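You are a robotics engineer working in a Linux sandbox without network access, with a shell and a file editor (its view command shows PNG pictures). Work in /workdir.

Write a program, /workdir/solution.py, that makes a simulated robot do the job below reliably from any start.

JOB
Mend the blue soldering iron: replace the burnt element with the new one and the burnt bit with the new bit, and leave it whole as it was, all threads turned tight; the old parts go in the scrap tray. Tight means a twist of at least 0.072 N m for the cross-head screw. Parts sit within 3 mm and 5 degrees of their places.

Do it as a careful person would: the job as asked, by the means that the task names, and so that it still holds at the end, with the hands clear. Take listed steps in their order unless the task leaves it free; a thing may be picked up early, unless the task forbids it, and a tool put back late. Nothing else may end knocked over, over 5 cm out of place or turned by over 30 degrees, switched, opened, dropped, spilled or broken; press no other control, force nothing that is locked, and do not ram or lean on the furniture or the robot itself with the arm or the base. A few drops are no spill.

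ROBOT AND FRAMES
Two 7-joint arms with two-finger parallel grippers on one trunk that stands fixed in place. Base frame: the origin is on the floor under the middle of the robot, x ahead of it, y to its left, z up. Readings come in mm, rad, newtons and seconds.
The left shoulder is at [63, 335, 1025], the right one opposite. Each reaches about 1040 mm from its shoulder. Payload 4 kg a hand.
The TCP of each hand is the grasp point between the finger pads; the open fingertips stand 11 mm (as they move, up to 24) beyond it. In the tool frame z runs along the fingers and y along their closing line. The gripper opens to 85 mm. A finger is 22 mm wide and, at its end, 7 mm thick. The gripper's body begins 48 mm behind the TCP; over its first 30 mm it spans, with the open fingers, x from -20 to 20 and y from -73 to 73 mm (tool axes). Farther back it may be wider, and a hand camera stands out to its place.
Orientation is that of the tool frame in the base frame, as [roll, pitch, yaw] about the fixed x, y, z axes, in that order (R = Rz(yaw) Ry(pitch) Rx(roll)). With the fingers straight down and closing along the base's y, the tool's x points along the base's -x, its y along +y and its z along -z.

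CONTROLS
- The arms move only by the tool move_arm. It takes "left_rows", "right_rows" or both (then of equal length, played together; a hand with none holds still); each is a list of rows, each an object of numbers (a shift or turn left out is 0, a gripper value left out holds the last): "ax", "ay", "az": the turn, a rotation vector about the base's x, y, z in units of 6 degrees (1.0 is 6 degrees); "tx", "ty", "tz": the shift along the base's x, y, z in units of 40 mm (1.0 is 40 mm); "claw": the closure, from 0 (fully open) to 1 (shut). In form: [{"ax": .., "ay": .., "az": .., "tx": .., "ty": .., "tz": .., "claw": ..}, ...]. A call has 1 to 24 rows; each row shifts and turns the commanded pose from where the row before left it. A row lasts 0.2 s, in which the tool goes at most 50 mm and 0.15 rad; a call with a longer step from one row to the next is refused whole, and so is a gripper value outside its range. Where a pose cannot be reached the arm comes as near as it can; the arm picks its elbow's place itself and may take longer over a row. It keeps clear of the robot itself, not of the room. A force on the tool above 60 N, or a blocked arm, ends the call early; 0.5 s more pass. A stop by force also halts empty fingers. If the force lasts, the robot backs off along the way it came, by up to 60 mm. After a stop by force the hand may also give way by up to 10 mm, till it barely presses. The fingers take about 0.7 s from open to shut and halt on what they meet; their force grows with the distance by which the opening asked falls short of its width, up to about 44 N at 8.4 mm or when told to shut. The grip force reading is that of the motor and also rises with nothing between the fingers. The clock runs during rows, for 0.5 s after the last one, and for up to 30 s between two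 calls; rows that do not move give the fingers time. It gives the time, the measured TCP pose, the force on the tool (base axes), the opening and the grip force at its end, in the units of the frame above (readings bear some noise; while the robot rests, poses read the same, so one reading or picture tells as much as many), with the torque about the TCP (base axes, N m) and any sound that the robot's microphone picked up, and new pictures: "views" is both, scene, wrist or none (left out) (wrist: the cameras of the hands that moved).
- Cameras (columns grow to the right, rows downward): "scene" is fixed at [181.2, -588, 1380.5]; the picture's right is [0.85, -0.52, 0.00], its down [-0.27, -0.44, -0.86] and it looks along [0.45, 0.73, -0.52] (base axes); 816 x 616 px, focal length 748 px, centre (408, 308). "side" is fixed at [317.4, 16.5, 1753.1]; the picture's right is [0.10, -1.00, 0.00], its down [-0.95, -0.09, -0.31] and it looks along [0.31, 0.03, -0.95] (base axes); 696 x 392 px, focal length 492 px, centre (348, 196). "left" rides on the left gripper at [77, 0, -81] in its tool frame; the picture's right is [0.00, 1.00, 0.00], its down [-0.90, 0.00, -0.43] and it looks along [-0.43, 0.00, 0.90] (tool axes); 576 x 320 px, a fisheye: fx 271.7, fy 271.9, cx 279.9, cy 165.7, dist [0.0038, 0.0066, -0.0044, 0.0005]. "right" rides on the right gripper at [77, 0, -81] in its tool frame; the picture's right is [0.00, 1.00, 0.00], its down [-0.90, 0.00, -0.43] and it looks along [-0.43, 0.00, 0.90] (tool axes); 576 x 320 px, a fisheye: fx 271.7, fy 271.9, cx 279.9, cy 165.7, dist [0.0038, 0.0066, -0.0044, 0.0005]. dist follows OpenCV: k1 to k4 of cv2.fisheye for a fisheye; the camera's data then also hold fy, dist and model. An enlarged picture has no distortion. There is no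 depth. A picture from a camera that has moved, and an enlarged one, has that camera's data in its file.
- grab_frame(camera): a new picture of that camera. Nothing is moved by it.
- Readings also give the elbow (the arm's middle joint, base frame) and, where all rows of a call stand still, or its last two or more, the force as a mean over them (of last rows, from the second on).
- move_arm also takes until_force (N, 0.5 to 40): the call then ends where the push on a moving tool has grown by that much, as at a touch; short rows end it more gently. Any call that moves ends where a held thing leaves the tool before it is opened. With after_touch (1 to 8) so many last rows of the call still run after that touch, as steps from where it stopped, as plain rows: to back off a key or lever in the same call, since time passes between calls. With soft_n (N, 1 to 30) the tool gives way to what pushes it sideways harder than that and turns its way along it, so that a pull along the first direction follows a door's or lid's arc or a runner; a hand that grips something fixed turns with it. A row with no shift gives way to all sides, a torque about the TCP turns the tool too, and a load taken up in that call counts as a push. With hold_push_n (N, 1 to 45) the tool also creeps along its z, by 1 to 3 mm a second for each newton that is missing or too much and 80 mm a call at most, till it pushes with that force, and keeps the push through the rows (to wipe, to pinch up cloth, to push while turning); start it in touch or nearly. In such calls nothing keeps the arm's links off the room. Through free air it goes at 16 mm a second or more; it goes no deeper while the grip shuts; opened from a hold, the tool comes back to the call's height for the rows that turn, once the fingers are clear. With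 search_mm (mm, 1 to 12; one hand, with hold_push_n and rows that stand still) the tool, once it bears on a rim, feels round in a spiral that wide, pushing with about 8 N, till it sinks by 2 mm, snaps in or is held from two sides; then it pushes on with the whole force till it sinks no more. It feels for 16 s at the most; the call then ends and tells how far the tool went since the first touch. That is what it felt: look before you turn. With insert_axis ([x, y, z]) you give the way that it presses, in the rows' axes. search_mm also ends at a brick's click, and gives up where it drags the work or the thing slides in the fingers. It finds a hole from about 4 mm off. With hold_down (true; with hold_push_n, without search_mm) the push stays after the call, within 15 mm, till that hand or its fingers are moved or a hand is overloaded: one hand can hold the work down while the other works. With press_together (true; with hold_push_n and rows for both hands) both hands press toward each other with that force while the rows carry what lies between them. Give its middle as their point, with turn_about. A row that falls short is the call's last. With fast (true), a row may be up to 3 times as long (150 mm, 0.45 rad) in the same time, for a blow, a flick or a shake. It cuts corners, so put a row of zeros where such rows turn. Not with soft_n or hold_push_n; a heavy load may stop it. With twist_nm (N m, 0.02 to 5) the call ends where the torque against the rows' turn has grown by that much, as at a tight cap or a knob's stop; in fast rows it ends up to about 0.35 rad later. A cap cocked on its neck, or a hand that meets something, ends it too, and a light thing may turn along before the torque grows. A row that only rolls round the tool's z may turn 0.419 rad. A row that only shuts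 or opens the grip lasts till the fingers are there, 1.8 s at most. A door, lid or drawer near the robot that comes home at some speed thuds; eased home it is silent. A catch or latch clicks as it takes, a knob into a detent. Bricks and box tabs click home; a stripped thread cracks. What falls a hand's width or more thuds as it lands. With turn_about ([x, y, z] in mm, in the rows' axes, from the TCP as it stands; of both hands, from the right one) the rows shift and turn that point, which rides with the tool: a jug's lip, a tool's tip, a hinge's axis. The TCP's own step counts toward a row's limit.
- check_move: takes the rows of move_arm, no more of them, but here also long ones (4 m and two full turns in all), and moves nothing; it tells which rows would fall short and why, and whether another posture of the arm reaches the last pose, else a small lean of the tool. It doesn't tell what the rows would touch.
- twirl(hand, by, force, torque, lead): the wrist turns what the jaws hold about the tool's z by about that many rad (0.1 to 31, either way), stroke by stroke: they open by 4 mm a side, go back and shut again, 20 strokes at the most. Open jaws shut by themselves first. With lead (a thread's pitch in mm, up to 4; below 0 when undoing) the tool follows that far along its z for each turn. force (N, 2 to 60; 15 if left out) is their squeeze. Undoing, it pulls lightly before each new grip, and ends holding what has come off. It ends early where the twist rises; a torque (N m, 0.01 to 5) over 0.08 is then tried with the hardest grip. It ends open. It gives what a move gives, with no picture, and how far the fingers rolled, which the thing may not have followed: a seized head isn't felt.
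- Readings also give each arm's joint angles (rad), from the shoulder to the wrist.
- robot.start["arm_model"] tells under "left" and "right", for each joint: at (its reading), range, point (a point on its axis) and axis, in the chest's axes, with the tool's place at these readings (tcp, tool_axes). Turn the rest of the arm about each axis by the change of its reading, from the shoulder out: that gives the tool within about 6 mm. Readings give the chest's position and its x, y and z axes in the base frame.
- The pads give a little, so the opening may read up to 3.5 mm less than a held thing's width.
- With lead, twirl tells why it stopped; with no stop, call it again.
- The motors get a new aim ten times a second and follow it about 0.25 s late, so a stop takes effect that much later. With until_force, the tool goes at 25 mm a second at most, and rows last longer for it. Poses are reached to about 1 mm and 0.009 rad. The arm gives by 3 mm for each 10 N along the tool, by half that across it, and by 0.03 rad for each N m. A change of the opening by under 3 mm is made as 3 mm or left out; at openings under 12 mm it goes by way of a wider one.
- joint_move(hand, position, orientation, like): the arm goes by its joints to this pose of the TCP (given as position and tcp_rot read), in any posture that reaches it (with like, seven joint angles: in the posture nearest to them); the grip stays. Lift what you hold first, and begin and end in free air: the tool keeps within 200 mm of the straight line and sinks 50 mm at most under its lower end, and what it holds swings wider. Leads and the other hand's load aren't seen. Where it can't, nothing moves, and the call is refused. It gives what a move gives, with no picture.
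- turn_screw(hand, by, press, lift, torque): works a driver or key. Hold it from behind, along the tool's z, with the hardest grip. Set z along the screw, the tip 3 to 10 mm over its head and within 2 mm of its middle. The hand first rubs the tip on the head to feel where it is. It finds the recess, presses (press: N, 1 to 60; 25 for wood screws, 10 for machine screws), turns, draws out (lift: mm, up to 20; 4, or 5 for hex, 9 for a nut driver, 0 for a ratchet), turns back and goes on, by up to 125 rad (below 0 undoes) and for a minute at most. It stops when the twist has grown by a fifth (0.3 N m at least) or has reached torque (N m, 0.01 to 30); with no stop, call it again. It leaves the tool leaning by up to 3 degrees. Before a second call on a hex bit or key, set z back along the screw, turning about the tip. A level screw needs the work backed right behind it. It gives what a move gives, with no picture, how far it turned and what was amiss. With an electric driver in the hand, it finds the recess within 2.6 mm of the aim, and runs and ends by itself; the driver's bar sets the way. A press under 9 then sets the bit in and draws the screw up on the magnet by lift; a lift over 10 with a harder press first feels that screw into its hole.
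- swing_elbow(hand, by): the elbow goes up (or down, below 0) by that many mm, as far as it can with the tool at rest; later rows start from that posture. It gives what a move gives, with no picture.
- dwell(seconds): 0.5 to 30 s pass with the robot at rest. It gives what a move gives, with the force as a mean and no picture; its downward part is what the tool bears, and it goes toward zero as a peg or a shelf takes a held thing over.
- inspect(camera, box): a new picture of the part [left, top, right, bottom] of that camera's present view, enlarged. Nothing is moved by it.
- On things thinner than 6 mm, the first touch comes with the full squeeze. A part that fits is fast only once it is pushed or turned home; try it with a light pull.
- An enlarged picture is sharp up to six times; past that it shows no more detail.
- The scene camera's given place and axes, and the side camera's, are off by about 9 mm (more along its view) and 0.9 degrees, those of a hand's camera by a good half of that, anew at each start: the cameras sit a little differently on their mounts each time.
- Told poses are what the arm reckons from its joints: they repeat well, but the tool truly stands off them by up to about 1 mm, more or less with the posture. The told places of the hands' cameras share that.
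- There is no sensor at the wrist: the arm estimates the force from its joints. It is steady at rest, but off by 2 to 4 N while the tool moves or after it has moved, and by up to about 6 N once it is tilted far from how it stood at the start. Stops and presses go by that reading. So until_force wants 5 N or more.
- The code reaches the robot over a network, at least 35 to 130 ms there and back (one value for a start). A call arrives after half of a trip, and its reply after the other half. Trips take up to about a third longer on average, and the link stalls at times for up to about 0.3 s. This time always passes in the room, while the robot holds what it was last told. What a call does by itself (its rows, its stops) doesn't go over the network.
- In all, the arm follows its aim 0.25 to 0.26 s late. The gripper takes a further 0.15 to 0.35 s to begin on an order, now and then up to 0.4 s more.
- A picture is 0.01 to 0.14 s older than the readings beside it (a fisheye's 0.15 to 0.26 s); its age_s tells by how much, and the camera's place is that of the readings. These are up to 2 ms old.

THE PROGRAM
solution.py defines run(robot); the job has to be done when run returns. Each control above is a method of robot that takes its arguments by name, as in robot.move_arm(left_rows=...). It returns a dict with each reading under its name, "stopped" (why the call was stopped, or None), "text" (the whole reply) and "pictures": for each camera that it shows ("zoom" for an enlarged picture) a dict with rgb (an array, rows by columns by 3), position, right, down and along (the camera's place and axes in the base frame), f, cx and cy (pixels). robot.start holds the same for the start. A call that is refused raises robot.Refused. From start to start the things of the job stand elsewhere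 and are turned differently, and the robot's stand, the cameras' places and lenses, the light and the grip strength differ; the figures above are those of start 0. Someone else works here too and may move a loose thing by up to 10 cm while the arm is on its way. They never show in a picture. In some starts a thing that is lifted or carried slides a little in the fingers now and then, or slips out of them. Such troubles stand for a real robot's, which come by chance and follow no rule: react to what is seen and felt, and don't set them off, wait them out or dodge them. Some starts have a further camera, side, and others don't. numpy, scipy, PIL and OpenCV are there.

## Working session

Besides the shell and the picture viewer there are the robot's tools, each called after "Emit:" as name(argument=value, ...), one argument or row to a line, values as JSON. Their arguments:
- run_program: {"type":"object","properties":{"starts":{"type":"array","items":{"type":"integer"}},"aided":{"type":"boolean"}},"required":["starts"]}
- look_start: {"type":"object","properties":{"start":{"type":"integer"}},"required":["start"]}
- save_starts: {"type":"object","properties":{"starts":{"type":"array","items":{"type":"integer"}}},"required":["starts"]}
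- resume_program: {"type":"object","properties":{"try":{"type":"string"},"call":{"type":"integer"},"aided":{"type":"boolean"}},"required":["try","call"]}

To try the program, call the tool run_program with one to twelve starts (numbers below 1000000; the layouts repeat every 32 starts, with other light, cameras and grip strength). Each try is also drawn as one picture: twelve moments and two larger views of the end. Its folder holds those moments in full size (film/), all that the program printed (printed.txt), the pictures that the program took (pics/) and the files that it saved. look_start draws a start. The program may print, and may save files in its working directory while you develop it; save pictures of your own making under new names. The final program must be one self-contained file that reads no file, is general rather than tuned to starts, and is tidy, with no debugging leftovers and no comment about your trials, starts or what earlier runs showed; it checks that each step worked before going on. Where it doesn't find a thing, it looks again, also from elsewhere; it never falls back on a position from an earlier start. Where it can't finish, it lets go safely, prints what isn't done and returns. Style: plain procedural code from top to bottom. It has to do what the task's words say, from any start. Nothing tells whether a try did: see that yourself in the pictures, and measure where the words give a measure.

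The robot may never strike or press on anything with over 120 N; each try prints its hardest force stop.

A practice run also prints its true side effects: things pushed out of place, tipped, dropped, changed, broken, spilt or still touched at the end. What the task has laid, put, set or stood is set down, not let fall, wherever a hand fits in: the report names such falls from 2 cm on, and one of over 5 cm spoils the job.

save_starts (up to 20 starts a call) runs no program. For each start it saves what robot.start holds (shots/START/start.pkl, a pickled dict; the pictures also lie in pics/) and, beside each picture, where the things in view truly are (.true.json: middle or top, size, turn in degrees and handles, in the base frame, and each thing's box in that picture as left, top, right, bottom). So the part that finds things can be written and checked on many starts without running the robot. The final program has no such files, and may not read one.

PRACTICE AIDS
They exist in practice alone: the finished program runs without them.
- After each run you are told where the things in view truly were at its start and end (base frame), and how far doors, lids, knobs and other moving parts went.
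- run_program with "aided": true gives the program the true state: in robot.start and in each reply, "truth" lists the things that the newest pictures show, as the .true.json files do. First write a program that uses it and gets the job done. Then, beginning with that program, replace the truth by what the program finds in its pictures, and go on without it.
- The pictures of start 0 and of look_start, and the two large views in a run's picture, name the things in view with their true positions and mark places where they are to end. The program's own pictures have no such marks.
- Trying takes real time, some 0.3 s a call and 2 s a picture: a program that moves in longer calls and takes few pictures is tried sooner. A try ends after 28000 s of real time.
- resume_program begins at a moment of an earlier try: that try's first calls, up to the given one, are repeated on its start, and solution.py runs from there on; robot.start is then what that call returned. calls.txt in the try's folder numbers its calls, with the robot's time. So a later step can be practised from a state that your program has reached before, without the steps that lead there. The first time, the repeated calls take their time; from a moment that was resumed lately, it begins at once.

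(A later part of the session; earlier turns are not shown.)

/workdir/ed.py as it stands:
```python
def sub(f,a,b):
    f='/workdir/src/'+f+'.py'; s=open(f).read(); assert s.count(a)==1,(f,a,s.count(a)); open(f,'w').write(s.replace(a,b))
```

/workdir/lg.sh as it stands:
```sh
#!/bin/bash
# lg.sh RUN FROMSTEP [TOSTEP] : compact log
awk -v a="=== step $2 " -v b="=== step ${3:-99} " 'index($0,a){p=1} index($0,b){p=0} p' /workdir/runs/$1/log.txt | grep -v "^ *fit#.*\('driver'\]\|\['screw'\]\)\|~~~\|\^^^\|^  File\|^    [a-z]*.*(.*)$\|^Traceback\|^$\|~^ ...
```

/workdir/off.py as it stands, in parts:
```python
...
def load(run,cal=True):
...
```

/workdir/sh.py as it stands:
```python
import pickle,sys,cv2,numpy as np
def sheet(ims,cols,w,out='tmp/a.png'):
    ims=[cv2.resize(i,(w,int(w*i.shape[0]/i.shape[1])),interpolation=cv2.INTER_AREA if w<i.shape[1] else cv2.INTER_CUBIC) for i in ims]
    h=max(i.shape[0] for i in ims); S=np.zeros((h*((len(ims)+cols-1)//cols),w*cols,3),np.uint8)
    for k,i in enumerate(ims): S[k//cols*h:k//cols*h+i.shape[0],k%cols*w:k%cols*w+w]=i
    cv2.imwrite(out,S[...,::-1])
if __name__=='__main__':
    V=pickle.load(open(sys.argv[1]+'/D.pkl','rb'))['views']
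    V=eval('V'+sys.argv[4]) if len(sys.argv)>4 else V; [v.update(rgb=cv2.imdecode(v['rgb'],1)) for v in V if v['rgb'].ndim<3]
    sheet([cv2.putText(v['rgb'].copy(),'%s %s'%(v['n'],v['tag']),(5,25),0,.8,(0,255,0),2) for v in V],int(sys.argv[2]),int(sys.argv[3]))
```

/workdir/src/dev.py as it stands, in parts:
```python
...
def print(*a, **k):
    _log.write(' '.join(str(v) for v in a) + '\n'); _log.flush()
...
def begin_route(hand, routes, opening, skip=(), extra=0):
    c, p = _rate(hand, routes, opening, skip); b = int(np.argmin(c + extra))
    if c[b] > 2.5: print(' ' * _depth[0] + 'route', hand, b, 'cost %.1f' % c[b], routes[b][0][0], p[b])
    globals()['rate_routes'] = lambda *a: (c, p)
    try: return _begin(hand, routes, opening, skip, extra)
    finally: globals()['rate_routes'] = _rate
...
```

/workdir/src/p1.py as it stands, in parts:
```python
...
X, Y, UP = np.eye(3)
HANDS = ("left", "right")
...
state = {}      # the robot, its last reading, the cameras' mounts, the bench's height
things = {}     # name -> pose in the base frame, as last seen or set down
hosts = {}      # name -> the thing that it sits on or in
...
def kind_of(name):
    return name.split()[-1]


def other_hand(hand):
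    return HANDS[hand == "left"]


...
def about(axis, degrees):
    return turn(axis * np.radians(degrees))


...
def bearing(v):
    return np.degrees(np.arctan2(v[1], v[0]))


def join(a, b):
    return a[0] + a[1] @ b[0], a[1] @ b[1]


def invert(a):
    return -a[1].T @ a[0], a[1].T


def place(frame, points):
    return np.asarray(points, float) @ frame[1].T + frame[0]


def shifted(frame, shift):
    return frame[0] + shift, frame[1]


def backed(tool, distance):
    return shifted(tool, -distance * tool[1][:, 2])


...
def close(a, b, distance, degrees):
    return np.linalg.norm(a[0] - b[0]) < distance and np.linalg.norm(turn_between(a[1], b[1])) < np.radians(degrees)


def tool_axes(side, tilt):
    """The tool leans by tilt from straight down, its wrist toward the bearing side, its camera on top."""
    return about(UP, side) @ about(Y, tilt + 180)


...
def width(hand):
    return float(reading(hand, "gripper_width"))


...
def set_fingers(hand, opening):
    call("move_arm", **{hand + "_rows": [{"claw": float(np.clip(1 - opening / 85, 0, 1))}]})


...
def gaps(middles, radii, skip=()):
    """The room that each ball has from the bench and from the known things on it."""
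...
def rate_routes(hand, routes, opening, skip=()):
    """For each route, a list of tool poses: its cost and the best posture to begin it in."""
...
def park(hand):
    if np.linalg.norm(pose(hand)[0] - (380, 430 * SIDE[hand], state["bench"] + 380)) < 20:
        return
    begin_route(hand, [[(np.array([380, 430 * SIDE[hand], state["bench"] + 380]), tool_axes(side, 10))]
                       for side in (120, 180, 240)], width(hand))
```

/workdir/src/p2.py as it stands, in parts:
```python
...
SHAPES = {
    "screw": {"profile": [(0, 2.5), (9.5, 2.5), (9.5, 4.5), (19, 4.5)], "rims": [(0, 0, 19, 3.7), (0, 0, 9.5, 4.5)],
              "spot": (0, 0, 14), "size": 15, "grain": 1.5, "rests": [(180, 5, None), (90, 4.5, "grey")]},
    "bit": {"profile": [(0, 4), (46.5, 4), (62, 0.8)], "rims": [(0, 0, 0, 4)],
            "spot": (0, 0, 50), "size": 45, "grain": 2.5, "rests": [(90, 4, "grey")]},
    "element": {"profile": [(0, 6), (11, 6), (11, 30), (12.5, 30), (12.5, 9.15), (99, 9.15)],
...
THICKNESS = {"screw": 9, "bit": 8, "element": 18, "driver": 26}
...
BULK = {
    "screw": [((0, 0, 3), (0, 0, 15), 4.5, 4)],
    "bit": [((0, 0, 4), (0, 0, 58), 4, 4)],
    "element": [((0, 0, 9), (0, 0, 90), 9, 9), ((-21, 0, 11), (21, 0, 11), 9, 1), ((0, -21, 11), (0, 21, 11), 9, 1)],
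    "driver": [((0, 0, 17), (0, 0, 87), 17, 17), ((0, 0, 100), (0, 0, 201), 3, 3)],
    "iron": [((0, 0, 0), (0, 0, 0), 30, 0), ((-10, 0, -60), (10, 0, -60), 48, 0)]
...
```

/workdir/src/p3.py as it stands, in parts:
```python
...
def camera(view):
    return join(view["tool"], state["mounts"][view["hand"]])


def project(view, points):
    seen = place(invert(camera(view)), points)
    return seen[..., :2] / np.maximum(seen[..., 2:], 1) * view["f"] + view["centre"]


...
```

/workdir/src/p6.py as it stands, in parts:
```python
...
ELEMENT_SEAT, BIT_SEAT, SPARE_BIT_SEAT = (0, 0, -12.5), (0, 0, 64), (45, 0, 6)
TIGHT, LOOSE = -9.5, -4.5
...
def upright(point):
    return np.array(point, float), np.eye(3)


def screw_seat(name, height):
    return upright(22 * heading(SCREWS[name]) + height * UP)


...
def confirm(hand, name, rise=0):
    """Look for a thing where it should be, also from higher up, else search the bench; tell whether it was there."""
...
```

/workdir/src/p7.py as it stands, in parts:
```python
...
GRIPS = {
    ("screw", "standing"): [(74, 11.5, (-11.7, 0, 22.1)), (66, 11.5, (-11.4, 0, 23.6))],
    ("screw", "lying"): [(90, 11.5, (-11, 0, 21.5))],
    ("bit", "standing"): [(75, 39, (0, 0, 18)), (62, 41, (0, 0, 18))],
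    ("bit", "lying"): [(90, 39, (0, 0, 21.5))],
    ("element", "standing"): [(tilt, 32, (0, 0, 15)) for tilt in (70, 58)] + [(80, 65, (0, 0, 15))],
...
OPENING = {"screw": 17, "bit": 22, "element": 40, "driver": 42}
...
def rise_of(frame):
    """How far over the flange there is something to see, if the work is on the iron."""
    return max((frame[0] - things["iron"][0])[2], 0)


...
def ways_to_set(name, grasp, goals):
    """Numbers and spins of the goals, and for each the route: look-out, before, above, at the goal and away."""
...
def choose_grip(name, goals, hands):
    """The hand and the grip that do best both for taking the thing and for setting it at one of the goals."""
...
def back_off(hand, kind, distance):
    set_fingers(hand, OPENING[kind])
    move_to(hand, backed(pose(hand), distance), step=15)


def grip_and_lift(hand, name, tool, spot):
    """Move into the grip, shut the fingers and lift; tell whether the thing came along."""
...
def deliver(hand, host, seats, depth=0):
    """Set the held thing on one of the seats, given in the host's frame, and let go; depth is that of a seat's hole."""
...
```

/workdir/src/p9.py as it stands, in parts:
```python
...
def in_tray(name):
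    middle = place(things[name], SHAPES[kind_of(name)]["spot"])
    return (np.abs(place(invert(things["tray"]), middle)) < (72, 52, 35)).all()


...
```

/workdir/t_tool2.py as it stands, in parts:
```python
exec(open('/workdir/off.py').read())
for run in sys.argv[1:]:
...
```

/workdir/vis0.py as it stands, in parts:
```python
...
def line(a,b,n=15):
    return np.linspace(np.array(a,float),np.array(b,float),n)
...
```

```bash
cd /workdir && W=220 ./lg.sh 027_start3 7 11 | head -120; python - <<'E'
import json,glob,collections
c=collections.Counter()
for f in glob.glob('shots/*/pics/*scene*.true.json'):
    d=json.load(open(f)); d=d if isinstance(d,list) else d.get('things',d)
    for t in d: c[t['name']]+=1
print(c)
E
```

```text
=== step 7 fitting the new element call 567 t 1186.8 real 1675
>take (new element,(<[674.4 69.7 870. ] z[-0. 0. 1.]>)) c 567 t 1186.8
 choose_grip -> (left,(70,32,(0,0,15))) 
 fit#202 v [572] ['element'] q 0.69 d [ 0.09 0.16 -0.89] [-0. 0. -0.47]
 search element (<[550.2 232.6 739.5] z[ 0. -0. 1.]>,0.68)
 fit#203 v [572] ['element'] q 0.70 d [ 0. 0. -0.] [-0. 0. -0.02]
 confirm (left,new element,0) -> True 
 grip_and_lift -> True w 18.4 F [ 1.8 3. -6.7]
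take -> left 
>deliver c 578 t 1209.5
 fit#204 v [580] ['iron'] q 0.82 d [ 0.72 1.27 -1.01] [-0. -0. 0.]
 confirm (left,iron,0) -> True 
 fit#205 v [581] ['pivot', 'element'] q 0.62 d [0.35 0.03 0.1 ] [0.02 0.5 0.05]
 fit#206 v [581] ['pivot', 'element'] q 0.64 d [0.58 0.04 0.33] [-0.02 0.87 0.07]
 STOP 589 move_arm stopped in row 9 (left hand): TOUCH
 lower_into -> True foot-goal [ 0.12 -1.57 2.37] F [0.1 1.7 6.4] TRUE [675.0, 70.0, 922.0] [872.0, 971.0] tilt 0 yaw -91.0
 fit#207 v [593] ['iron', 'element'] q 0.78 d [0.18 0.02 0.32] [-0. 0. 0.02]
 fit#208 v [593] ['element'] q 0.75 d [ 0.03 0.03 -0.07] [-0.16 0.12 0.2 ]
confirm (left,new element,0) -> True 
=== step 8 putting in the third screw call 596 t 1240.4 real 1728
>take (third screw,(<[686.3 90.1 877.3] z[-0. 0. 1.]>)) c 596 t 1240.4
 choose_grip -> (left,(74,11.50,(-11.70,0,22.10))) 
 fit#209 v [602] ['rack', 'screw'] q 0.77 d [ 0.4 -0.25 -0.1 ] [ 0. 0. -0.02]
 search rack (<[ 713.9 -121.9 739.4] z[-0. -0. 1.]>,0.78)
 confirm (left,third screw,0) -> True 
 grip_and_lift -> True w 8.8 F [ 2.5 4.4 -5.4]
take -> left 
>deliver c 608 t 1262.0
 fit#211 v [615] ['iron', 'element'] q 0.77 d [ 0.71 0.36 -0.04] [-0. 0. -0.01]
 confirm (left,iron,0) -> True 
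 fit#212 v [616] ['pivot', 'screw'] q 0.52 d [ 0.47 -0.04 0.5 ] [0.01 0.27 0.02]
 fit#213 v [616] ['pivot', 'screw'] q 0.61 d [ 0.17 -0.06 0.85] [0.02 0.83 0.07]
 STOP 623 move_arm stopped in row 6 (left hand): TOUCH
 lower_into -> True foot-goal [-0.73 -1.22 0.16] F [-0.6 -1. 4.4] TRUE [686.0, 89.0, 887.0] [877.0, 896.0] tilt 0 yaw 62.0
 fit#214 v [633] ['iron', 'element'] q 0.79 d [-0.44 -0.03 -0.08] [-0. -0. -0.15]
confirm (left,third screw,0) -> True 
=== step 9 putting in the second screw call 635 t 1305.8 real 1804
>take (second screw,(<[686.6 52.3 877.2] z[-0. 0. 1.]>)) c 635 t 1305.8
 choose_grip -> (right,(74,11.50,(-11.70,0,22.10))) 
 fit#216 v [639] ['rack', 'screw'] q 0.73 d [0.63 0.15 0.42] [ 0. 0. -0.07]
 search rack (<[ 711.1 -114.5 740. ] z[ 0. -0. 1.]>,0.59)
 confirm (right,second screw,0) -> True 
 grip_and_lift -> True w 8.8 F [-3.7 1. 1.8]
take -> right 
>deliver c 645 t 1322.4
 fit#218 v [647] ['iron', 'element'] q 0.75 d [-0.81 -1.74 0.46] [-0. 0. -0.16]
 confirm (right,iron,0) -> True 
 fit#219 v [648] ['pivot', 'screw'] q 0.47 d [0.67 0.05 0.73] [-0.01 0.23 -0.02]
 fit#220 v [648] ['pivot', 'screw'] q 0.56 d [0.23 0.01 1.29] [-0.01 0.86 -0.03]
 lower_into -> True foot-goal [0.2 0.25 0.54] F [-4.3 -0.9 6.5] TRUE [686.0, 51.0, 887.0] [877.0, 896.0] tilt 0 yaw 79.0
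 fit#221 v [658] ['iron', 'element'] q 0.69 d [0.04 0.54 0.42] [-0. 0. 0.05]
confirm (right,second screw,0) -> True 
=== step 10 putting in the first screw call 660 t 1345.1 real 1846
>take (first screw,(<[652.8 70.1 878.1] z[-0. 0. 1.]>)) c 660 t 1345.1
 choose_grip -> (right,(74,11.50,(-11.70,0,22.10))) 
 fit#223 v [664] ['rack', 'screw'] q 0.76 d [ 0.18 -0. 0.28] [ 0. 0. -0.13]
 search rack (<[704.2 -95.3 740.2] z[ 0. -0. 1.]>,0.50)
 confirm (right,first screw,0) -> True 
 grip_and_lift -> True w 8.8 F [-2.6 1. 0.6]
take -> right 
>deliver c 670 t 1361.1
 JOINT STEP FAILED right [ 0.49 0.61 0.29 1.25 -0.78 1.04 0.93] [ 0.5 0.58 -0.04 1.33 -1.58 0.11 1.67]
 fit#225 v [678] ['iron', 'element'] q 0.78 d [-0.07 0.28 0.48] [ 0. -0. -0.08]
 confirm (right,iron,0) -> True 
 fit#226 v [679] ['pivot', 'screw'] q 0.50 d [-0.3 -0.01 -0.26] [-0. 0.04 -0.01]
 fit#227 v [679] ['pivot', 'screw'] q 0.55 d [-0.52 -0.03 -0.15] [-0.01 1.11 -0.04]
 STOP 685 move_arm stopped in row 5 (right hand): TOUCH
 STOP 690 move_arm stopped in row 6 (right hand): TOUCH
 lower_into -> True foot-goal [-0.75 0.15 -0.86] F [-0.8 0.6 5.8] TRUE [653.0, 70.0, 887.0] [877.0, 896.0] tilt 0 yaw 17.0
 fit#228 v [700] ['iron', 'element'] q 0.75 d [-0.06 0.18 -0.34] [-0. -0. 0.04]
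confirm (right,first screw,0) -> True 
Counter({'cross-head screw': 73, 'new element': 32, 'new bit': 32, 'burnt element': 32, 'burnt bit': 32, 'iron scrap': 32, 'cross screwdriver': 14, 'spares block': 8, 'screw block': 2})
```

View /workdir/start0/pics/000_scene.png

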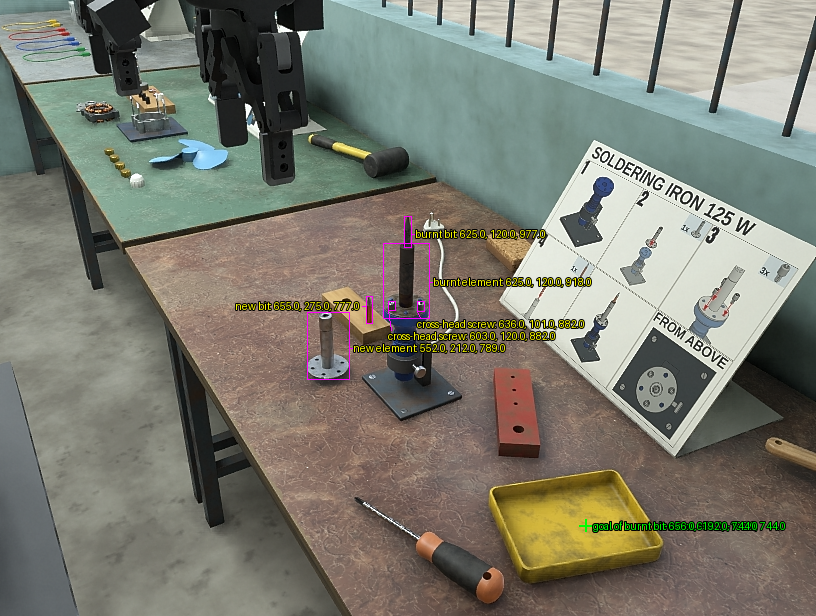

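```bash
cd /workdir && grep -n -A18 "^def lower_into" runs/027_start3/solution.py; sed -n 580,594p runs/027_start3/calls.txt | cut -c1-200; python - <<'E'
import pickle,numpy as np
np.set_printoptions(precision=2,suppress=True)
D=pickle.load(open('runs/027_start3/D.pkl','rb'))
for n,name,t,r in D['moves']:
    if 582<=n<=592: print(n,name,t,r['left_position'],r['left_tcp_rot'],r['left_wrist_force'],r['left_moment'])
E
```

```text
1042:def lower_into(hand, goal, depth):
1043-    """Put the held part's foot into a hole of that depth, trying a little to each side if it lands on the rim."""
1044-    foot, axes = held[hand][1][0], pose(hand)[1]
1045-    forward, across = unit(axes[:, 2] * (1, 1, 0)), axes[:, 1]
1046-    for off in (0, 1.3 * forward, -1.3 * forward, 1.3 * across, -1.3 * across):
1047-        mouth = goal[0] + depth * UP + off
1048-        for height in (8, 5):
1049-            shift_by(hand, mouth + height * UP - place(pose(hand), foot))
1050-        settle(hand, foot, mouth + 2.5 * UP, 0.6, 3)
1051-        shift_by(hand, -(depth + 6) * UP, step=2, until_force=6)
1052-        short = (place(pose(hand), foot) - goal[0])[2]
1053-        if 1 < short < depth - 3:
1054-            shift_by(hand, -(short + 4) * UP, step=2, until_force=12, soft_n=3)
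1055-            short = (place(pose(hand), foot) - goal[0])[2]
1056-        if short < 2.4:
1057-            return True
1058-        shift_by(hand, (depth - short + 10) * UP, step=4)
1059-    return False
1060-
580 1213.9 s inspect
581 1214.5 s inspect
582 1216.1 s move_arm
583 1219.4 s move_arm
584 1220.2 s move_arm
585 1221.0 s move_arm
586 1221.8 s move_arm
587 1222.7 s move_arm
588 1223.5 s move_arm
589 1226.1 s move_arm
590 1227.5 s move_arm
591 1229.7 s move_arm
592 1231.1 s move_arm
593 1231.5 s inspect
594 1234.8 s joint_move
582 move_arm 1216.1 [634.8, 143.5, 932.5] [-3.133, -1.213, -1.084] [1.4, 2.7, -4.8] [-0.66, -0.23, -0.21]
583 move_arm 1219.4 [667.6, 82.5, 929.9] [-3.136, -1.213, -1.075] [2.2, 4.6, -3.3] [-0.66, 0.02, -0.46]
584 move_arm 1220.2 [668.8, 83.6, 924.7] [-3.136, -1.213, -1.075] [1.7, 3.5, -2.8] [-0.57, -0.01, -0.31]
585 move_arm 1221.0 [668.9, 83.8, 922.1] [-3.136, -1.213, -1.075] [1.6, 3.1, -2.2] [-0.57, 0.0, -0.27]
586 move_arm 1221.8 [667.9, 82.6, 919.2] [-3.136, -1.213, -1.074] [1.6, 3.4, -2.2] [-0.58, 0.03, -0.24]
587 move_arm 1222.7 [668.3, 84.3, 919.1] [-3.135, -1.213, -1.075] [1.6, 3.0, -2.5] [-0.65, -0.01, -0.23]
588 move_arm 1223.5 [668.9, 83.5, 918.7] [-3.136, -1.213, -1.075] [1.7, 3.5, -2.6] [-0.61, 0.0, -0.22]
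589 move_arm 1226.1 [668.8, 82.1, 908.6] [3.14, -1.208, -1.068] [2.1, 1.8, -1.5] [-0.5, -0.06, -0.19]
590 move_arm 1227.5 [668.6, 81.9, 908.4] [3.14, -1.214, -1.07] [0.1, 1.7, 6.4] [-0.53, 0.04, -0.14]
591 move_arm 1229.7 [668.7, 81.9, 908.4] [3.136, -1.217, -1.065] [2.1, 2.6, -2.1] [-0.38, -0.06, -0.25]
592 move_arm 1231.1 [643.5, 128.7, 921.5] [3.138, -1.217, -1.065] [1.1, 2.3, -3.5] [-0.65, -0.29, -0.09]
```

```bash
cd /workdir && cat > t_stand.py <<'E'
exec(open('/workdir/off.py').read())
V,D=load('027_start0',False); things.update(D['things']); I=things['iron']
def box(lo,hi):
    c=np.array(list(itertools.product(*zip(lo,hi))),float)
    return [(a,b) for a,b in itertools.combinations(c,2) if (a!=b).sum()==1]
def circ(c,r,u=X,v=Y):
    p=[np.array(c)+r*(np.cos(a)*u+np.sin(a)*v) for a in np.linspace(0,6.283,25)]; return list(zip(p,p[1:]))
L=box((-35,-55,-142),(65,55,-136))+box((24,-15,-136),(40,15,-80))+circ((0,0,-80),23)+circ((0,0,-96),23)+circ((0,-40,-88),7,X,UP)
ims=[]
for v in V:
    u=project(v,I[0]-UP*100)
    if not(60<u[0]<520 and 60<u[1]<520): continue
    d=np.linalg.norm(camera(v)[0]-I[0]+UP*100); h=int(v['f']*100/d)
    im=cv2.warpAffine(v['rgb'],np.array([[260/h,0,260-u[0]*260/h],[0,260/h,260-u[1]*260/h]]),(520,520),flags=cv2.INTER_CUBIC)
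    for a,b in L:
        p=(project(v,I[0]+np.array([a,b]))-u)*260/h+260
        cv2.line(im,tuple(int(a) for a in p[0]),tuple(int(a) for a in p[1]),(0,255,0),1,cv2.LINE_AA)
    ims.append(cv2.putText(im,'%d'%v['n'],(5,25),0,.8,(0,255,0),2))
print(len(ims)); sheet(ims[:8],4,400,'tmp/a.png')
E
python t_stand.py
```

```text
9
```

View /workdir/tmp/a.png

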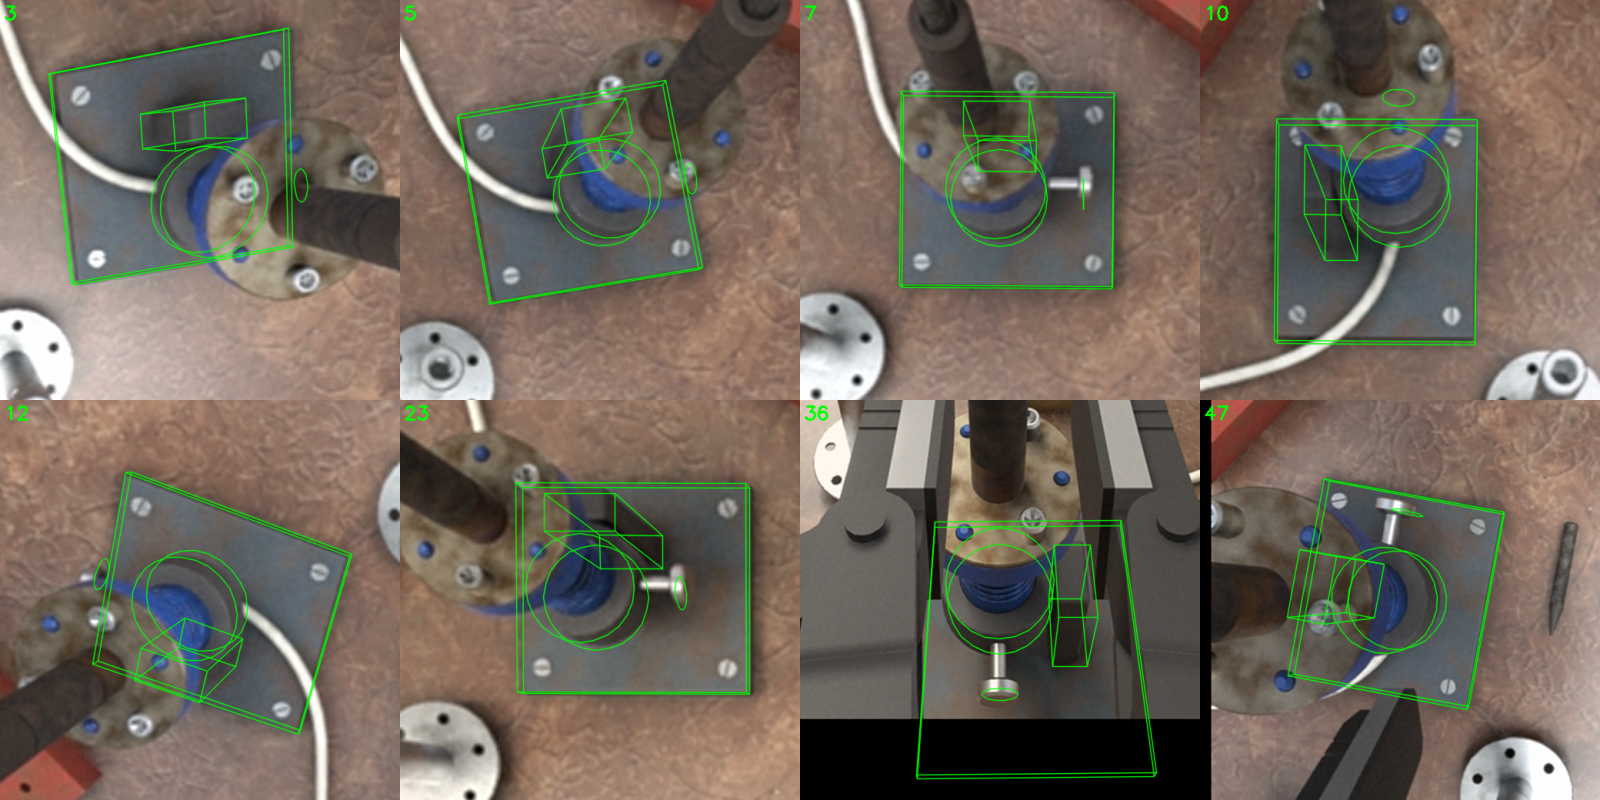

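```bash
cd /workdir && cat runs/023_start2/printed.txt | tail -20; python - <<'E'
from ed import sub
sub('p2','''    "iron": [((0, 0, 0), (0, 0, 0), 30, 0), ((-10, 0, -60), (10, 0, -60), 48, 0)]
''','''    "iron": [((0, 0, 0), (0, 0, 0), 30, 0), ((32, -8, 0), (32, 8, 0), 11, -78), ((0, -20, 0), (0, -36, 0), 8, -78)]
    + [((x, -32, 0), (x, 32, 0), 27, -136) for x in (-10, 15, 40)]
''')
sub('p2','''    "spares": [((-50, 0, 0), (50, 0, 0), 28, 22)],
}
''','''    "spares": [((-50, 0, 0), (50, 0, 0), 28, 22)],
}
# Flat tops that a loose part may come to rest on: middle and half size in the thing's frame, height over the bench.
TOPS = {"iron": ((15, 0), (50, 55), 6), "tray": ((0, 0), (77, 57), 4), "rack": ((0, 0), (80, 25), 22),
        "spares": ((0, 0), (70, 25), 22)}
''')
sub('p1','((0, 0), (7, 0), (10, 18), (16, 38))','((0, 2), (7, 2), (10, 18), (16, 38))')
sub('p4','''        for twin in twins:
''','''        for name in TOPS.keys() & things.keys() if parts[0][0] in THICKNESS else ():
            offset, half, top = TOPS[name]
            anchors[(np.abs(place(invert(things[name]), anchors)[:, :2] - offset) < half).all(1), 2] += top
        for twin in twins:
''')
sub('p1','''held = {}       # hand -> (name, pose in the tool frame)
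''','''held = {}       # hand -> (name, pose in the tool frame)
homes = {}      # name -> the pose that it was first taken from
''')
sub('p7','''    """The hand and the grip that do best both for taking the thing and for setting it at one of the goals."""''',
'''    """The cost, hand and grip that do best both for taking the thing and for setting it at one of the goals."""''')
sub('p7','''            cost = rate_routes(hand, routes, OPENING[kind], [name])[0].min() + 0.4 * rank
            if goals and cost < 15:
                grasp = join(invert(routes[0][1]), things[name])
                cost += rate_routes(hand, ways_to_set(name, grasp, goals)[1], OPENING[kind], [name])[0].min()
            rated.append((cost, hand, grip))
    return min(rated, key=lambda each: each[0])[1:]
''','''            taking = rate_routes(hand, routes, OPENING[kind], [name])[0].min()
            setting = 15 * (taking > 10)
            if goals and not setting:
                grasp = join(invert(routes[0][1]), things[name])
                setting = rate_routes(hand, ways_to_set(name, grasp, goals)[1], OPENING[kind], [name])[0].min()
            rated.append((taking + setting + 0.4 * rank, hand, grip))
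    return min(rated, key=lambda each: each[0])
''')
sub('p7','''def grip_and_lift(hand, name, tool, spot):''','''def grip_and_lift(hand, name, tool, spot, thickest=1.35):''')
sub('p7','''    if abs(width(hand) - THICKNESS[kind]) > 0.35 * THICKNESS[kind]:
        return False
    frame, host = things.pop(name), hosts.pop(name, None)
    state["taken from"] = frame
''','''    if not 0.65 < width(hand) / THICKNESS[kind] < thickest:
        return False
    frame, host = things.pop(name), hosts.pop(name, None)
    homes.setdefault(name, frame)
''')
sub('p7','''def take(name, goals=(), hands=HANDS):''','''def loose_grip(name, side, tilt):
    """A grip from any side with the pads' lowest corner: the tool's pose, the spot in its frame and the grip's skew."""
    kind, frame, axes = kind_of(name), things[name], tool_axes(side, tilt)
    inset = (THICKNESS[kind] / 2 - 1) / np.abs(axes[2]).sum()
    spot = np.array([inset - 11, 0, 24.3 - inset])
    point = place(frame, (0, 0, GRIPS[kind, "lying"][-1][1]))
    return (point - axes @ spot, axes), spot, (side - bearing(frame[1][:, 2]) + 90) % 180 - 90


def lying(kind, middle, yaw):
    """The pose of a part that lies with its middle over that point."""
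    tilt, height, _ = SHAPES[kind]["rests"][-1]
    axes = about(UP, yaw) @ about(Y, tilt)
    return middle + height * UP - axes @ (0, 0, SHAPES[kind]["profile"][-1][0] / 2), axes


def open_seats(kind):
    """Poses for a part just over the freest place that both hands reach."""
    spots = np.array([(x, y, state["bench"] + 8) for x in (480, 520, 560) for y in range(-240, 241, 30)])
    spot = spots[np.argmax(np.minimum(gaps(spots, 0), 110) - 0.1 * np.abs(spots[:, 1] + 60))]
    return [lying(kind, spot, yaw) for yaw in (60, 120, 240, 300)]


def lay_in_the_open(name):
    """Move a thing that is hard to get at to a free place, gripping it from whatever side there is room."""
    kind, opening = kind_of(name), OPENING[kind_of(name)] + 14
    sides = list(itertools.product(range(0, 360, 20), (55,) if things[name][1][2, 2] < -0.7 else (0, 30, 55)))
    grips = [loose_grip(name, *side) for side in sides]
    routes = [[backed(tool, 55), tool, shifted(tool, 30 * UP)] for tool, _, _ in grips]
    extra = np.array([(skew / (90 if kind == "screw" else 20)) ** 2 for _, _, skew in grips])
    hand = min(HANDS, key=lambda hand: (rate_routes(hand, routes, opening, [name])[0] + extra).min())
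    park(other_hand(hand))
    set_fingers(hand, opening)
    best = begin_route(hand, routes, opening, [name], extra)
    if confirm(hand, name):
        tool, spot, skew = loose_grip(name, *sides[best])
        if close(tool, grips[best][0], 10, 7):
            point = place(tool, spot)
            things[name] = join((point, about(UP, skew)), shifted(things[name], -point))      # the fingers square it
            if grip_and_lift(hand, name, tool, spot, 2.4):
                deliver(hand, None, open_seats(kind))
            else:
                back_off(hand, kind, 55)


def take(name, goals=(), hands=HANDS):''')
sub('p7','''    for _ in range(6):
        hand, grip = choose_grip(name, goals, hands)
        park(other_hand(hand))
''','''    for misses in range(8):
        cost, hand, grip = choose_grip(name, goals, hands)
        if name not in hosts and (cost > 15 or misses == 4 or things[name][1][2, 2] < -0.7):
            lay_in_the_open(name)
            continue
        park(other_hand(hand))
''')
sub('p7','''        if short < 2.4:
''','''        if short < max(2.4, depth / 3):
''')
sub('p8','''            if not held and not waiting and "driver's place" not in state:
                return
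            if not held:
                take("driver", hands=["right"])
                state.setdefault("driver's place", shifted(state["taken from"], 6 * UP))
            elif "right" in held and not waiting:
                park("left")
                deliver("right", None, [state["driver's place"]])
                del state["driver's place"]
''','''            if not held and not waiting and "driver" not in homes:
                return
            if not held:
                take("driver", hands=["right"])
            elif "right" in held and not waiting:
                park("left")
                deliver("right", None, [shifted(homes["driver"], 6 * UP)])
                del homes["driver"]
''')
sub('p8','''    side = sides[begin_route("right", watches, width("right"))]
''','''    if rate_routes("right", watches, width("right"))[0].min() > 5:
        park("left")
    side = sides[begin_route("right", watches, width("right"))]
''')
sub('p9','''def lying(kind, across, flipped):
    """A part's pose just over the tray's floor."""
    tilt, height, _ = SHAPES[kind]["rests"][-1]
    axes = about(UP, 180 * flipped) @ about(Y, tilt)
    return np.array([0, across, 14 + height]) - axes @ (0, 0, SHAPES[kind]["profile"][-1][0] / 2), axes
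''','''def tray_seats(kind, across):
    """Poses for a part just over the tray's floor."""
    return [lying(kind, np.array([0, across, 14]), yaw) for yaw in (0, 180)]
''')
sub('p9','''[lying(kind_of(name), 40, flipped) for flipped in (0, 1)]''','tray_seats(kind_of(name), 40)')
sub('p9','''[lying("bit", -30, flipped) for flipped in (0, 1)]''','tray_seats("bit", -30)')
sub('p9','''[lying("element", 14, flipped) for flipped in (0, 1)]''','tray_seats("element", 14)')
sub('p9','''        if "driver's place" in state:''','''        if "driver" in homes:''')
E
cat t_way.py | head -30; cat t_reach.py | head -30
```

```text
solution.py:1295: UserWarning: Gimbal lock detected. Setting third angle to zero since it is not possible to uniquely determine all angles.
  try: return _begin(hand, routes, opening, skip, extra)
exec(open('/workdir/off.py').read())
for p in ('p7','p8','p9'): exec(open(f'/workdir/src/{p}.py').read())
V,D=load('023_start2',False); things.update(D['things']); held.update(D['held'])
name='second screw'; choices,routes=ways_to_set(name,held['right'][1],[join(things['iron'],screw_seat(name,LOOSE))])
c,p=rate_routes('right',routes,17); print(c); print(p); print(reading('right','joint angles'))
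def call(name,**a): print(name,np.round(a['like'],2),np.round(a['position'])); return {'stopped':None}
_c=clearance
def clearance(*a,**k):
    r=_c(*a,**k); print('room',r.min().round(1),r.argmin(),len(r)); return r
t=time.time(); travel('right',p[c.argmin()]); print(time.time()-t)
exec(open('/workdir/off.py').read())
V,D=load('022_start2',False)
m=state['arms']['left']; print(np.array(m['point']),m['tcp'],np.array(m['range']))
state['now']['right_joint angles']=[-0.3,0.3,0,1.5,0,1.3,0]
for iron in ((675,70),(625,-30),(625,20),(675,120),(575,-30)):
  for b in (180,300,60):
    head=np.r_[iron,896]+22*heading(b); out=[]
    for hand in HANDS:
      inward=bearing(np.array([63,335*SIDE[hand],0])-head); o=[]
      for lean in (0,3,6,9):
        best=-99
        for up in range(-40,101,5):
            A=about(heading(inward+90),lean)@tool_axes(180,0)
            q,miss,ease=solve_joints(hand,np.array([[0.5*SIDE[hand],.7,0,.8,0,1.6,0]]),head+up*UP-A@(0,0,161),A,40)
            if miss[0]<0.5 and q[0,3]>0.25: best=up
        o.append(best)
      out.append(o)
    print(iron,b,out)
```

```bash
cd /workdir && cat > t_drop.py <<'E'
exec(open('/workdir/off.py').read())
for p in ('p7','p8','p9'): exec(open(f'/workdir/src/{p}.py').read())
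V,D=load('027_start0',False); s,a,b,c=pickle.load(open('runs/027_start0/cp1.pkl','rb')); things.update(a); hosts.update(b)
print({k:v[0].round() for k,v in things.items()})
dice=np.random.default_rng(int(sys.argv[2])); name=sys.argv[1]; kind=kind_of(name); hosts.pop(name,None)
I=things['iron']
goals={'screw':[join(I,screw_seat('first screw',LOOSE))],'bit':[join(I,upright(BIT_SEAT))],'element':[join(I,upright(ELEMENT_SEAT))],'driver':[]}[kind]
if kind=='bit': things.pop('old bit')
if kind=='element': things.pop('old bit'); things.pop('old element')
for k in range(int(sys.argv[3])):
    while True:
        things.pop(name,None)
        mid=np.r_[I[0][:2]+dice.normal(size=2)*float(sys.argv[4]),state['bench']]
        for n,(off,half,top) in TOPS.items():
            if (np.abs(place(invert(things[n]),mid)[:2]-off)<half).all(): mid[2]+=top
        f=lying(kind,mid,dice.uniform(0,360))
        if len(sys.argv)>5: f=(mid+19*UP,about(Y,180))
        balls=np.array([(*place(f,e),r) for a,b,r,_ in BULK[kind][:2-(kind=='element')] for e in np.linspace(a,b,5)])
        if gaps(balls[:,:3],balls[:,3]).min()>-3: break
    things[name]=f; t=time.time()
    cost,hand,grip=choose_grip(name,goals,['right'] if kind=='driver' else HANDS); out=''
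    if cost>15 or f[1][2,2]<-.7:
        sides = list(itertools.product(range(0, 360, 20), (55,) if things[name][1][2, 2] < -0.7 else (0, 30, 55)))
        grips = [loose_grip(name, *side) for side in sides]
        routes = [[backed(tool, 55), tool, shifted(tool, 30 * UP)] for tool, _, _ in grips]
        extra = np.array([(skew / (90 if kind == "screw" else 20)) ** 2 for _, _, skew in grips])
        C={h:rate_routes(h, routes, OPENING[kind]+14, [name])[0] for h in HANDS}; h=min(HANDS,key=lambda h:(C[h]+extra).min()); b=(C[h]+extra).argmin()
        tool,spot,skew=grips[b]; point=place(tool,spot); fr=join((point, about(UP, skew)), shifted(things.pop(name), -point))
        seats=open_seats(kind); c2=rate_routes(h,ways_to_set(name,join(invert(tool),fr),seats)[1],9)[0]
        things[name]=shifted(seats[c2.argmin()],-8*UP)
        out='LOOSE %s %s skew %.0f cost %.1f set %.1f at %s retake %.1f'%(h,sides[b],skew,C[h][b],c2.min(),seats[0][0].round(),choose_grip(name,goals,['right'] if kind=='driver' else HANDS)[0])
    print((mid-I[0]).round(),'%4.0f'%bearing(f[1][:,2]),'cost %.1f'%cost,hand,out,'%.1fs'%(time.time()-t))
E
(python t_drop.py "first screw" 0 14 50; python t_drop.py "first screw" 0 3 80 up; python t_drop.py "new element" 0 8 90) > tmp/d1.txt 2>&1 & (python t_drop.py "new bit" 0 16 60;  python t_drop.py "driver" 0 12 120) > tmp/d2.txt 2>&1; wait; cat tmp/d1.txt tmp/d2.txt | grep -v "^{"
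```

```text
[  65.   47. -138.] -164 cost 345.8 left LOOSE left (180, 0) skew -16 cost 2.1 set 0.4 at [515. -68. 753.] retake 3.1 0.9s
[-116.  -11. -138.]  -97 cost 3.1 left  0.2s
[ -37.  -27. -138.] -165 cost 340.0 left LOOSE left (200, 55) skew 5 cost 6.6 set 0.9 at [515. -68. 753.] retake 3.0 1.0s
[  21.   52. -132.]   10 cost 177.0 left LOOSE left (120, 30) skew -70 cost 78.3 set 0.5 at [515. -68. 753.] retake 3.1 0.9s
[  68.  -33. -138.] -127 cost 288.2 left LOOSE right (260, 30) skew 27 cost 2.0 set 0.4 at [515. -68. 753.] retake 3.2 1.0s
[ -46.  -23. -138.] -126 cost 270.0 left LOOSE left (200, 55) skew -34 cost 2.0 set 0.9 at [515. -68. 753.] retake 3.0 1.3s
[ -50.  -10. -138.]   49 cost 386.6 right LOOSE right (200, 55) skew -29 cost 2.0 set 1.1 at [515. -68. 753.] retake 3.2 2.0s
[  75.  -63. -138.]  116 cost 262.6 left LOOSE left (140, 0) skew 24 cost 1.6 set 0.4 at [515. -68. 753.] retake 3.1 1.2s
[  67.   39. -138.]  141 cost 273.3 left LOOSE left (100, 30) skew -41 cost 1.9 set 0.5 at [515. -68. 753.] retake 3.1 1.6s
[ -16.   73. -138.] -136 cost 270.2 left LOOSE left (60, 30) skew 16 cost 1.6 set 0.5 at [515. -68. 753.] retake 3.1 1.5s
[  90.   66. -138.]  -77 cost 3.2 left  0.1s
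[ -60.   -0. -138.]   21 cost 327.0 right LOOSE right (200, 55) skew -1 cost 2.0 set 1.1 at [515. -68. 753.] retake 3.2 1.2s
[ -64.   20. -138.]  162 cost 120.0 left LOOSE right (220, 30) skew 58 cost 1.8 set 0.4 at [515. -68. 753.] retake 3.2 1.3s
[  35.  -59. -138.]   19 cost 242.0 left LOOSE right (280, 55) skew 81 cost 2.0 set 1.1 at [515. -68. 753.] retake 3.2 1.2s
[   8.  -43. -132.]    0 cost 8468.7 left LOOSE right (280, 55) skew -80 cost 2.0 set 2.0 at [515. -68. 753.] retake 3.2 0.7s
[ 104.   76. -138.]    0 cost 8732.5 left LOOSE left (160, 55) skew -20 cost 29.0 set 2.1 at [515. -68. 753.] retake 3.1 0.5s
[-101.  -50. -138.]    0 cost 7171.5 left LOOSE right (180, 55) skew 0 cost 1.6 set 2.0 at [515. -68. 753.] retake 3.2 0.4s
[ 117.   85. -138.] -164 cost 91.8 left LOOSE left (200, 0) skew 4 cost 0.5 set 0.3 at [ 496. -102.  780.] retake 1.8 1.1s
[-114.  -56. -138.]    1 cost 114.2 left LOOSE left (0, 0) skew -1 cost 0.2 set 0.3 at [ 496. -102.  780.] retake 1.8 1.1s
[-209.  -20. -138.]  -97 cost 1.8 left  0.4s
[ -66.  -49. -138.] -165 cost 1.8 left  0.4s
[  37.   94. -138.]   10 cost 3.4 left  0.2s
[ 123.  -60. -116.] -127 cost 1.9 left  0.4s
[ -83.  -41. -138.] -126 cost 1.8 left  0.4s
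[ -91.  -19. -138.]   49 cost 209.9 left LOOSE right (220, 30) skew -9 cost 0.4 set 0.2 at [ 496. -102.  780.] retake 1.8 1.2s
[  78.   57. -138.] -164 cost 319.8 left LOOSE left (200, 0) skew 4 cost 1.7 set 0.4 at [504. -87. 753.] retake 2.9 1.7s
[ -76.  -37. -138.]    1 cost 288.9 left LOOSE left (180, 30) skew -1 cost 1.7 set 0.5 at [504. -87. 753.] retake 2.9 1.5s
[-140.  -13. -138.]  -97 cost 2.8 left  0.7s
[ -44.  -33. -138.] -165 cost 291.6 left LOOSE left (200, 55) skew 5 cost 2.0 set 1.1 at [504. -87. 753.] retake 2.8 1.7s
[  25.   63. -138.]   10 cost 149.8 left LOOSE left (80, 55) skew 70 cost 1.8 set 1.1 at [504. -87. 753.] retake 2.8 1.8s
[  82.  -40. -138.] -127 cost 135.8 left LOOSE right (260, 30) skew 27 cost 1.9 set 0.4 at [504. -87. 753.] retake 3.0 2.0s
[ -55.  -27. -138.] -126 cost 206.2 left LOOSE right (240, 55) skew 6 cost 2.0 set 1.2 at [504. -87. 753.] retake 2.8 2.1s
[ -61.  -13. -138.]   49 cost 259.4 right LOOSE left (220, 55) skew -9 cost 2.1 set 0.9 at [504. -87. 753.] retake 3.0 3.0s
[  81.   47. -138.]  141 cost 100.1 left LOOSE left (160, 0) skew 19 cost 1.9 set 0.4 at [504. -87. 753.] retake 2.9 1.9s
[ -19.   87. -138.] -136 cost 126.7 left LOOSE left (40, 30) skew -4 cost 1.6 set 0.5 at [504. -87. 753.] retake 2.9 1.3s
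[ 108.   79. -138.]  -77 cost 2.9 left  0.3s
[ -72.   -0. -138.]   21 cost 371.6 right LOOSE right (200, 55) skew -1 cost 2.0 set 1.1 at [504. -87. 753.] retake 3.0 1.5s
[ -77.   24. -138.]  162 cost 160.2 left LOOSE right (160, 55) skew -2 cost 2.1 set 1.2 at [504. -87. 753.] retake 2.8 1.4s
[  42.  -71. -138.]   19 cost 159.1 left LOOSE left (180, 0) skew -19 cost 2.1 set 0.4 at [504. -87. 753.] retake 2.9 1.5s
[ -26.  -70. -138.]   33 cost 224.5 right LOOSE right (220, 55) skew 7 cost 2.1 set 1.1 at [504. -87. 753.] retake 3.0 1.5s
[ -30.   20. -132.] -118 cost 516.0 left LOOSE right (180, 55) skew -62 cost 72.9 set 1.2 at [504. -87. 753.] retake 2.8 1.7s
[  65.   26. -132.]  112 cost 5544.1 right LOOSE left (60, 30) skew -52 cost 20.2 set 0.4 at [ 429. -148.  765.] retake 1.2 0.9s
[  43.  159. -116.] -134 cost 4573.5 right LOOSE left (40, 0) skew -6 cost 0.6 set 0.4 at [ 429. -148.  765.] retake 2.0 0.9s
[ 102.  -80. -116.]  -73 cost 4292.4 right LOOSE left (100, 0) skew -7 cost 1.0 set 0.4 at [ 429. -148.  765.] retake 2.0 0.9s
[  49.  -32. -132.]   69 cost 2142.7 right LOOSE right (260, 55) skew 11 cost 1.9 set 0.5 at [ 429. -148.  765.] retake 1.2 1.3s
[ -28.   43. -132.] -102 cost 1189.7 right LOOSE left (40, 30) skew -38 cost 62.9 set 0.4 at [ 429. -148.  765.] retake 2.0 0.9s
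[  46.  203. -116.]  -36 cost 6521.2 right LOOSE left (140, 0) skew -4 cost 0.6 set 0.4 at [ 429. -148.  765.] retake 2.0 0.9s
[  11.  191. -116.]   -3 cost 7743.0 right LOOSE left (180, 30) skew 3 cost 0.5 set 0.4 at [ 429. -148.  765.] retake 2.0 0.9s
[  19.  168. -116.] -159 cost 5047.5 right LOOSE left (20, 0) skew -1 cost 1.6 set 0.4 at [ 429. -148.  765.] retake 2.0 0.9s
[  17.  181. -116.] -121 cost 4966.3 right LOOSE left (60, 0) skew 1 cost 0.6 set 0.4 at [ 429. -148.  765.] retake 2.0 0.9s
[  57.  165. -116.] -151 cost 4900.7 right LOOSE left (20, 0) skew -9 cost 0.6 set 0.4 at [ 429. -148.  765.] retake 2.0 0.9s
[  18.  148. -116.]    3 cost 6883.6 right LOOSE left (0, 0) skew -3 cost 0.6 set 0.4 at [ 429. -148.  765.] retake 1.2 0.7s
[  19.  206. -116.]   12 cost 8115.4 right LOOSE left (180, 30) skew -12 cost 0.7 set 0.4 at [ 429. -148.  765.] retake 2.0 0.7s
```

```bash
cd /workdir && grep -B3 "^confirm" runs/027_start3/log.txt runs/023_start2/log.txt | grep "fit#" | cut -c1-150; python - <<'E'
from ed import sub
sub('p7','''range(0, 360, 20), (55,) if things[name][1][2, 2] < -0.7 else (0, 30, 55)))''','''range(0, 360, 15), (62, 45) if on_its_head(things[name]) else (62, 45, 25, 0)))''')
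sub('p7','''cost > 15 or misses == 4 or things[name][1][2, 2] < -0.7''','''cost > 15 or misses == 4 or on_its_head(things[name])''')
sub('p7','''def on_iron(frame):''','''def on_its_head(frame):
    return frame[1][2, 2] < -0.7


def on_iron(frame):''')
sub('p9','''            placed = confirm(hand, name, rise_of(things[name])) if depth else confirm(hand, host) and in_tray(name)
''','''            seat = things[name]
            if depth:
                placed = confirm(hand, name, rise_of(seat)) and things[name][0][2] < seat[0][2] + 1.8
            else:
                placed = confirm(hand, host) and in_tray(name)
''')
E
grep -n "rack" src/p9.py
```

```text
runs/027_start3/log.txt- fit#5 v [53] ['tray'] q 0.95 d [ 1.43 -0.48  0.58] [-0.    0.    0.05]
runs/027_start3/log.txt- fit#180 v [483] ['rack', 'screw'] q 0.76 d [-0.13 -0.06 -0.4 ] [-0.    0.   -0.05]
runs/027_start3/log.txt- fit#181 v [483] ['screw'] q 0.41 d [ 0.   -0.04 -0.06] [ 0.02  0.   -0.  ]
runs/027_start3/log.txt- fit#187 v [508] ['rack', 'screw'] q 0.81 d [-0.96 -1.77 -0.07] [-0.    0.    0.25]
runs/027_start3/log.txt- fit#188 v [508] ['screw'] q 0.52 d [ 0.05  0.01 -0.03] [-0.01  0.03 -0.  ]
runs/027_start3/log.txt- fit#194 v [540] ['rack', 'screw'] q 0.76 d [-0.55  0.26 -0.08] [ 0.  0. -0.]
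runs/027_start3/log.txt- fit#195 v [540] ['screw'] q 0.57 d [ 0.02  0.   -0.03] [-0.  0.  0.]
runs/027_start3/log.txt- fit#201 v [565] ['tray'] q 0.96 d [0.61 0.38 1.23] [-0.    0.    0.09]
runs/027_start3/log.txt- fit#207 v [593] ['iron', 'element'] q 0.78 d [0.18 0.02 0.32] [-0.    0.    0.02]
runs/027_start3/log.txt- fit#208 v [593] ['element'] q 0.75 d [ 0.03  0.03 -0.07] [-0.16  0.12  0.2 ]
runs/027_start3/log.txt- fit#214 v [633] ['iron', 'element'] q 0.79 d [-0.44 -0.03 -0.08] [-0.   -0.   -0.15]
runs/027_start3/log.txt- fit#215 v [633] ['screw'] q 0.70 d [ 0.03 -0.02 -0.07] [-0.   -0.01 -0.  ]
runs/027_start3/log.txt- fit#221 v [658] ['iron', 'element'] q 0.69 d [0.04 0.54 0.42] [-0.    0.    0.05]
runs/027_start3/log.txt- fit#222 v [658] ['screw'] q 0.63 d [ 0.03 -0.03 -0.51] [ 0.05  0.02 -0.  ]
runs/027_start3/log.txt- fit#228 v [700] ['iron', 'element'] q 0.75 d [-0.06  0.18 -0.34] [-0.   -0.    0.04]
runs/027_start3/log.txt- fit#229 v [700] ['screw'] q 0.38 d [-0.02 -0.03 -0.36] [ 0.01 -0.02  0.  ]
30:        if placed or host == "rack" or host == "tray" and in_tray(name):
36:    """Move a screw from the iron to a hole of the rack; if it does not come, undo it further."""
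40:        carry(name, "rack", [upright((hole, 0, 12.5))], 9.5)
```

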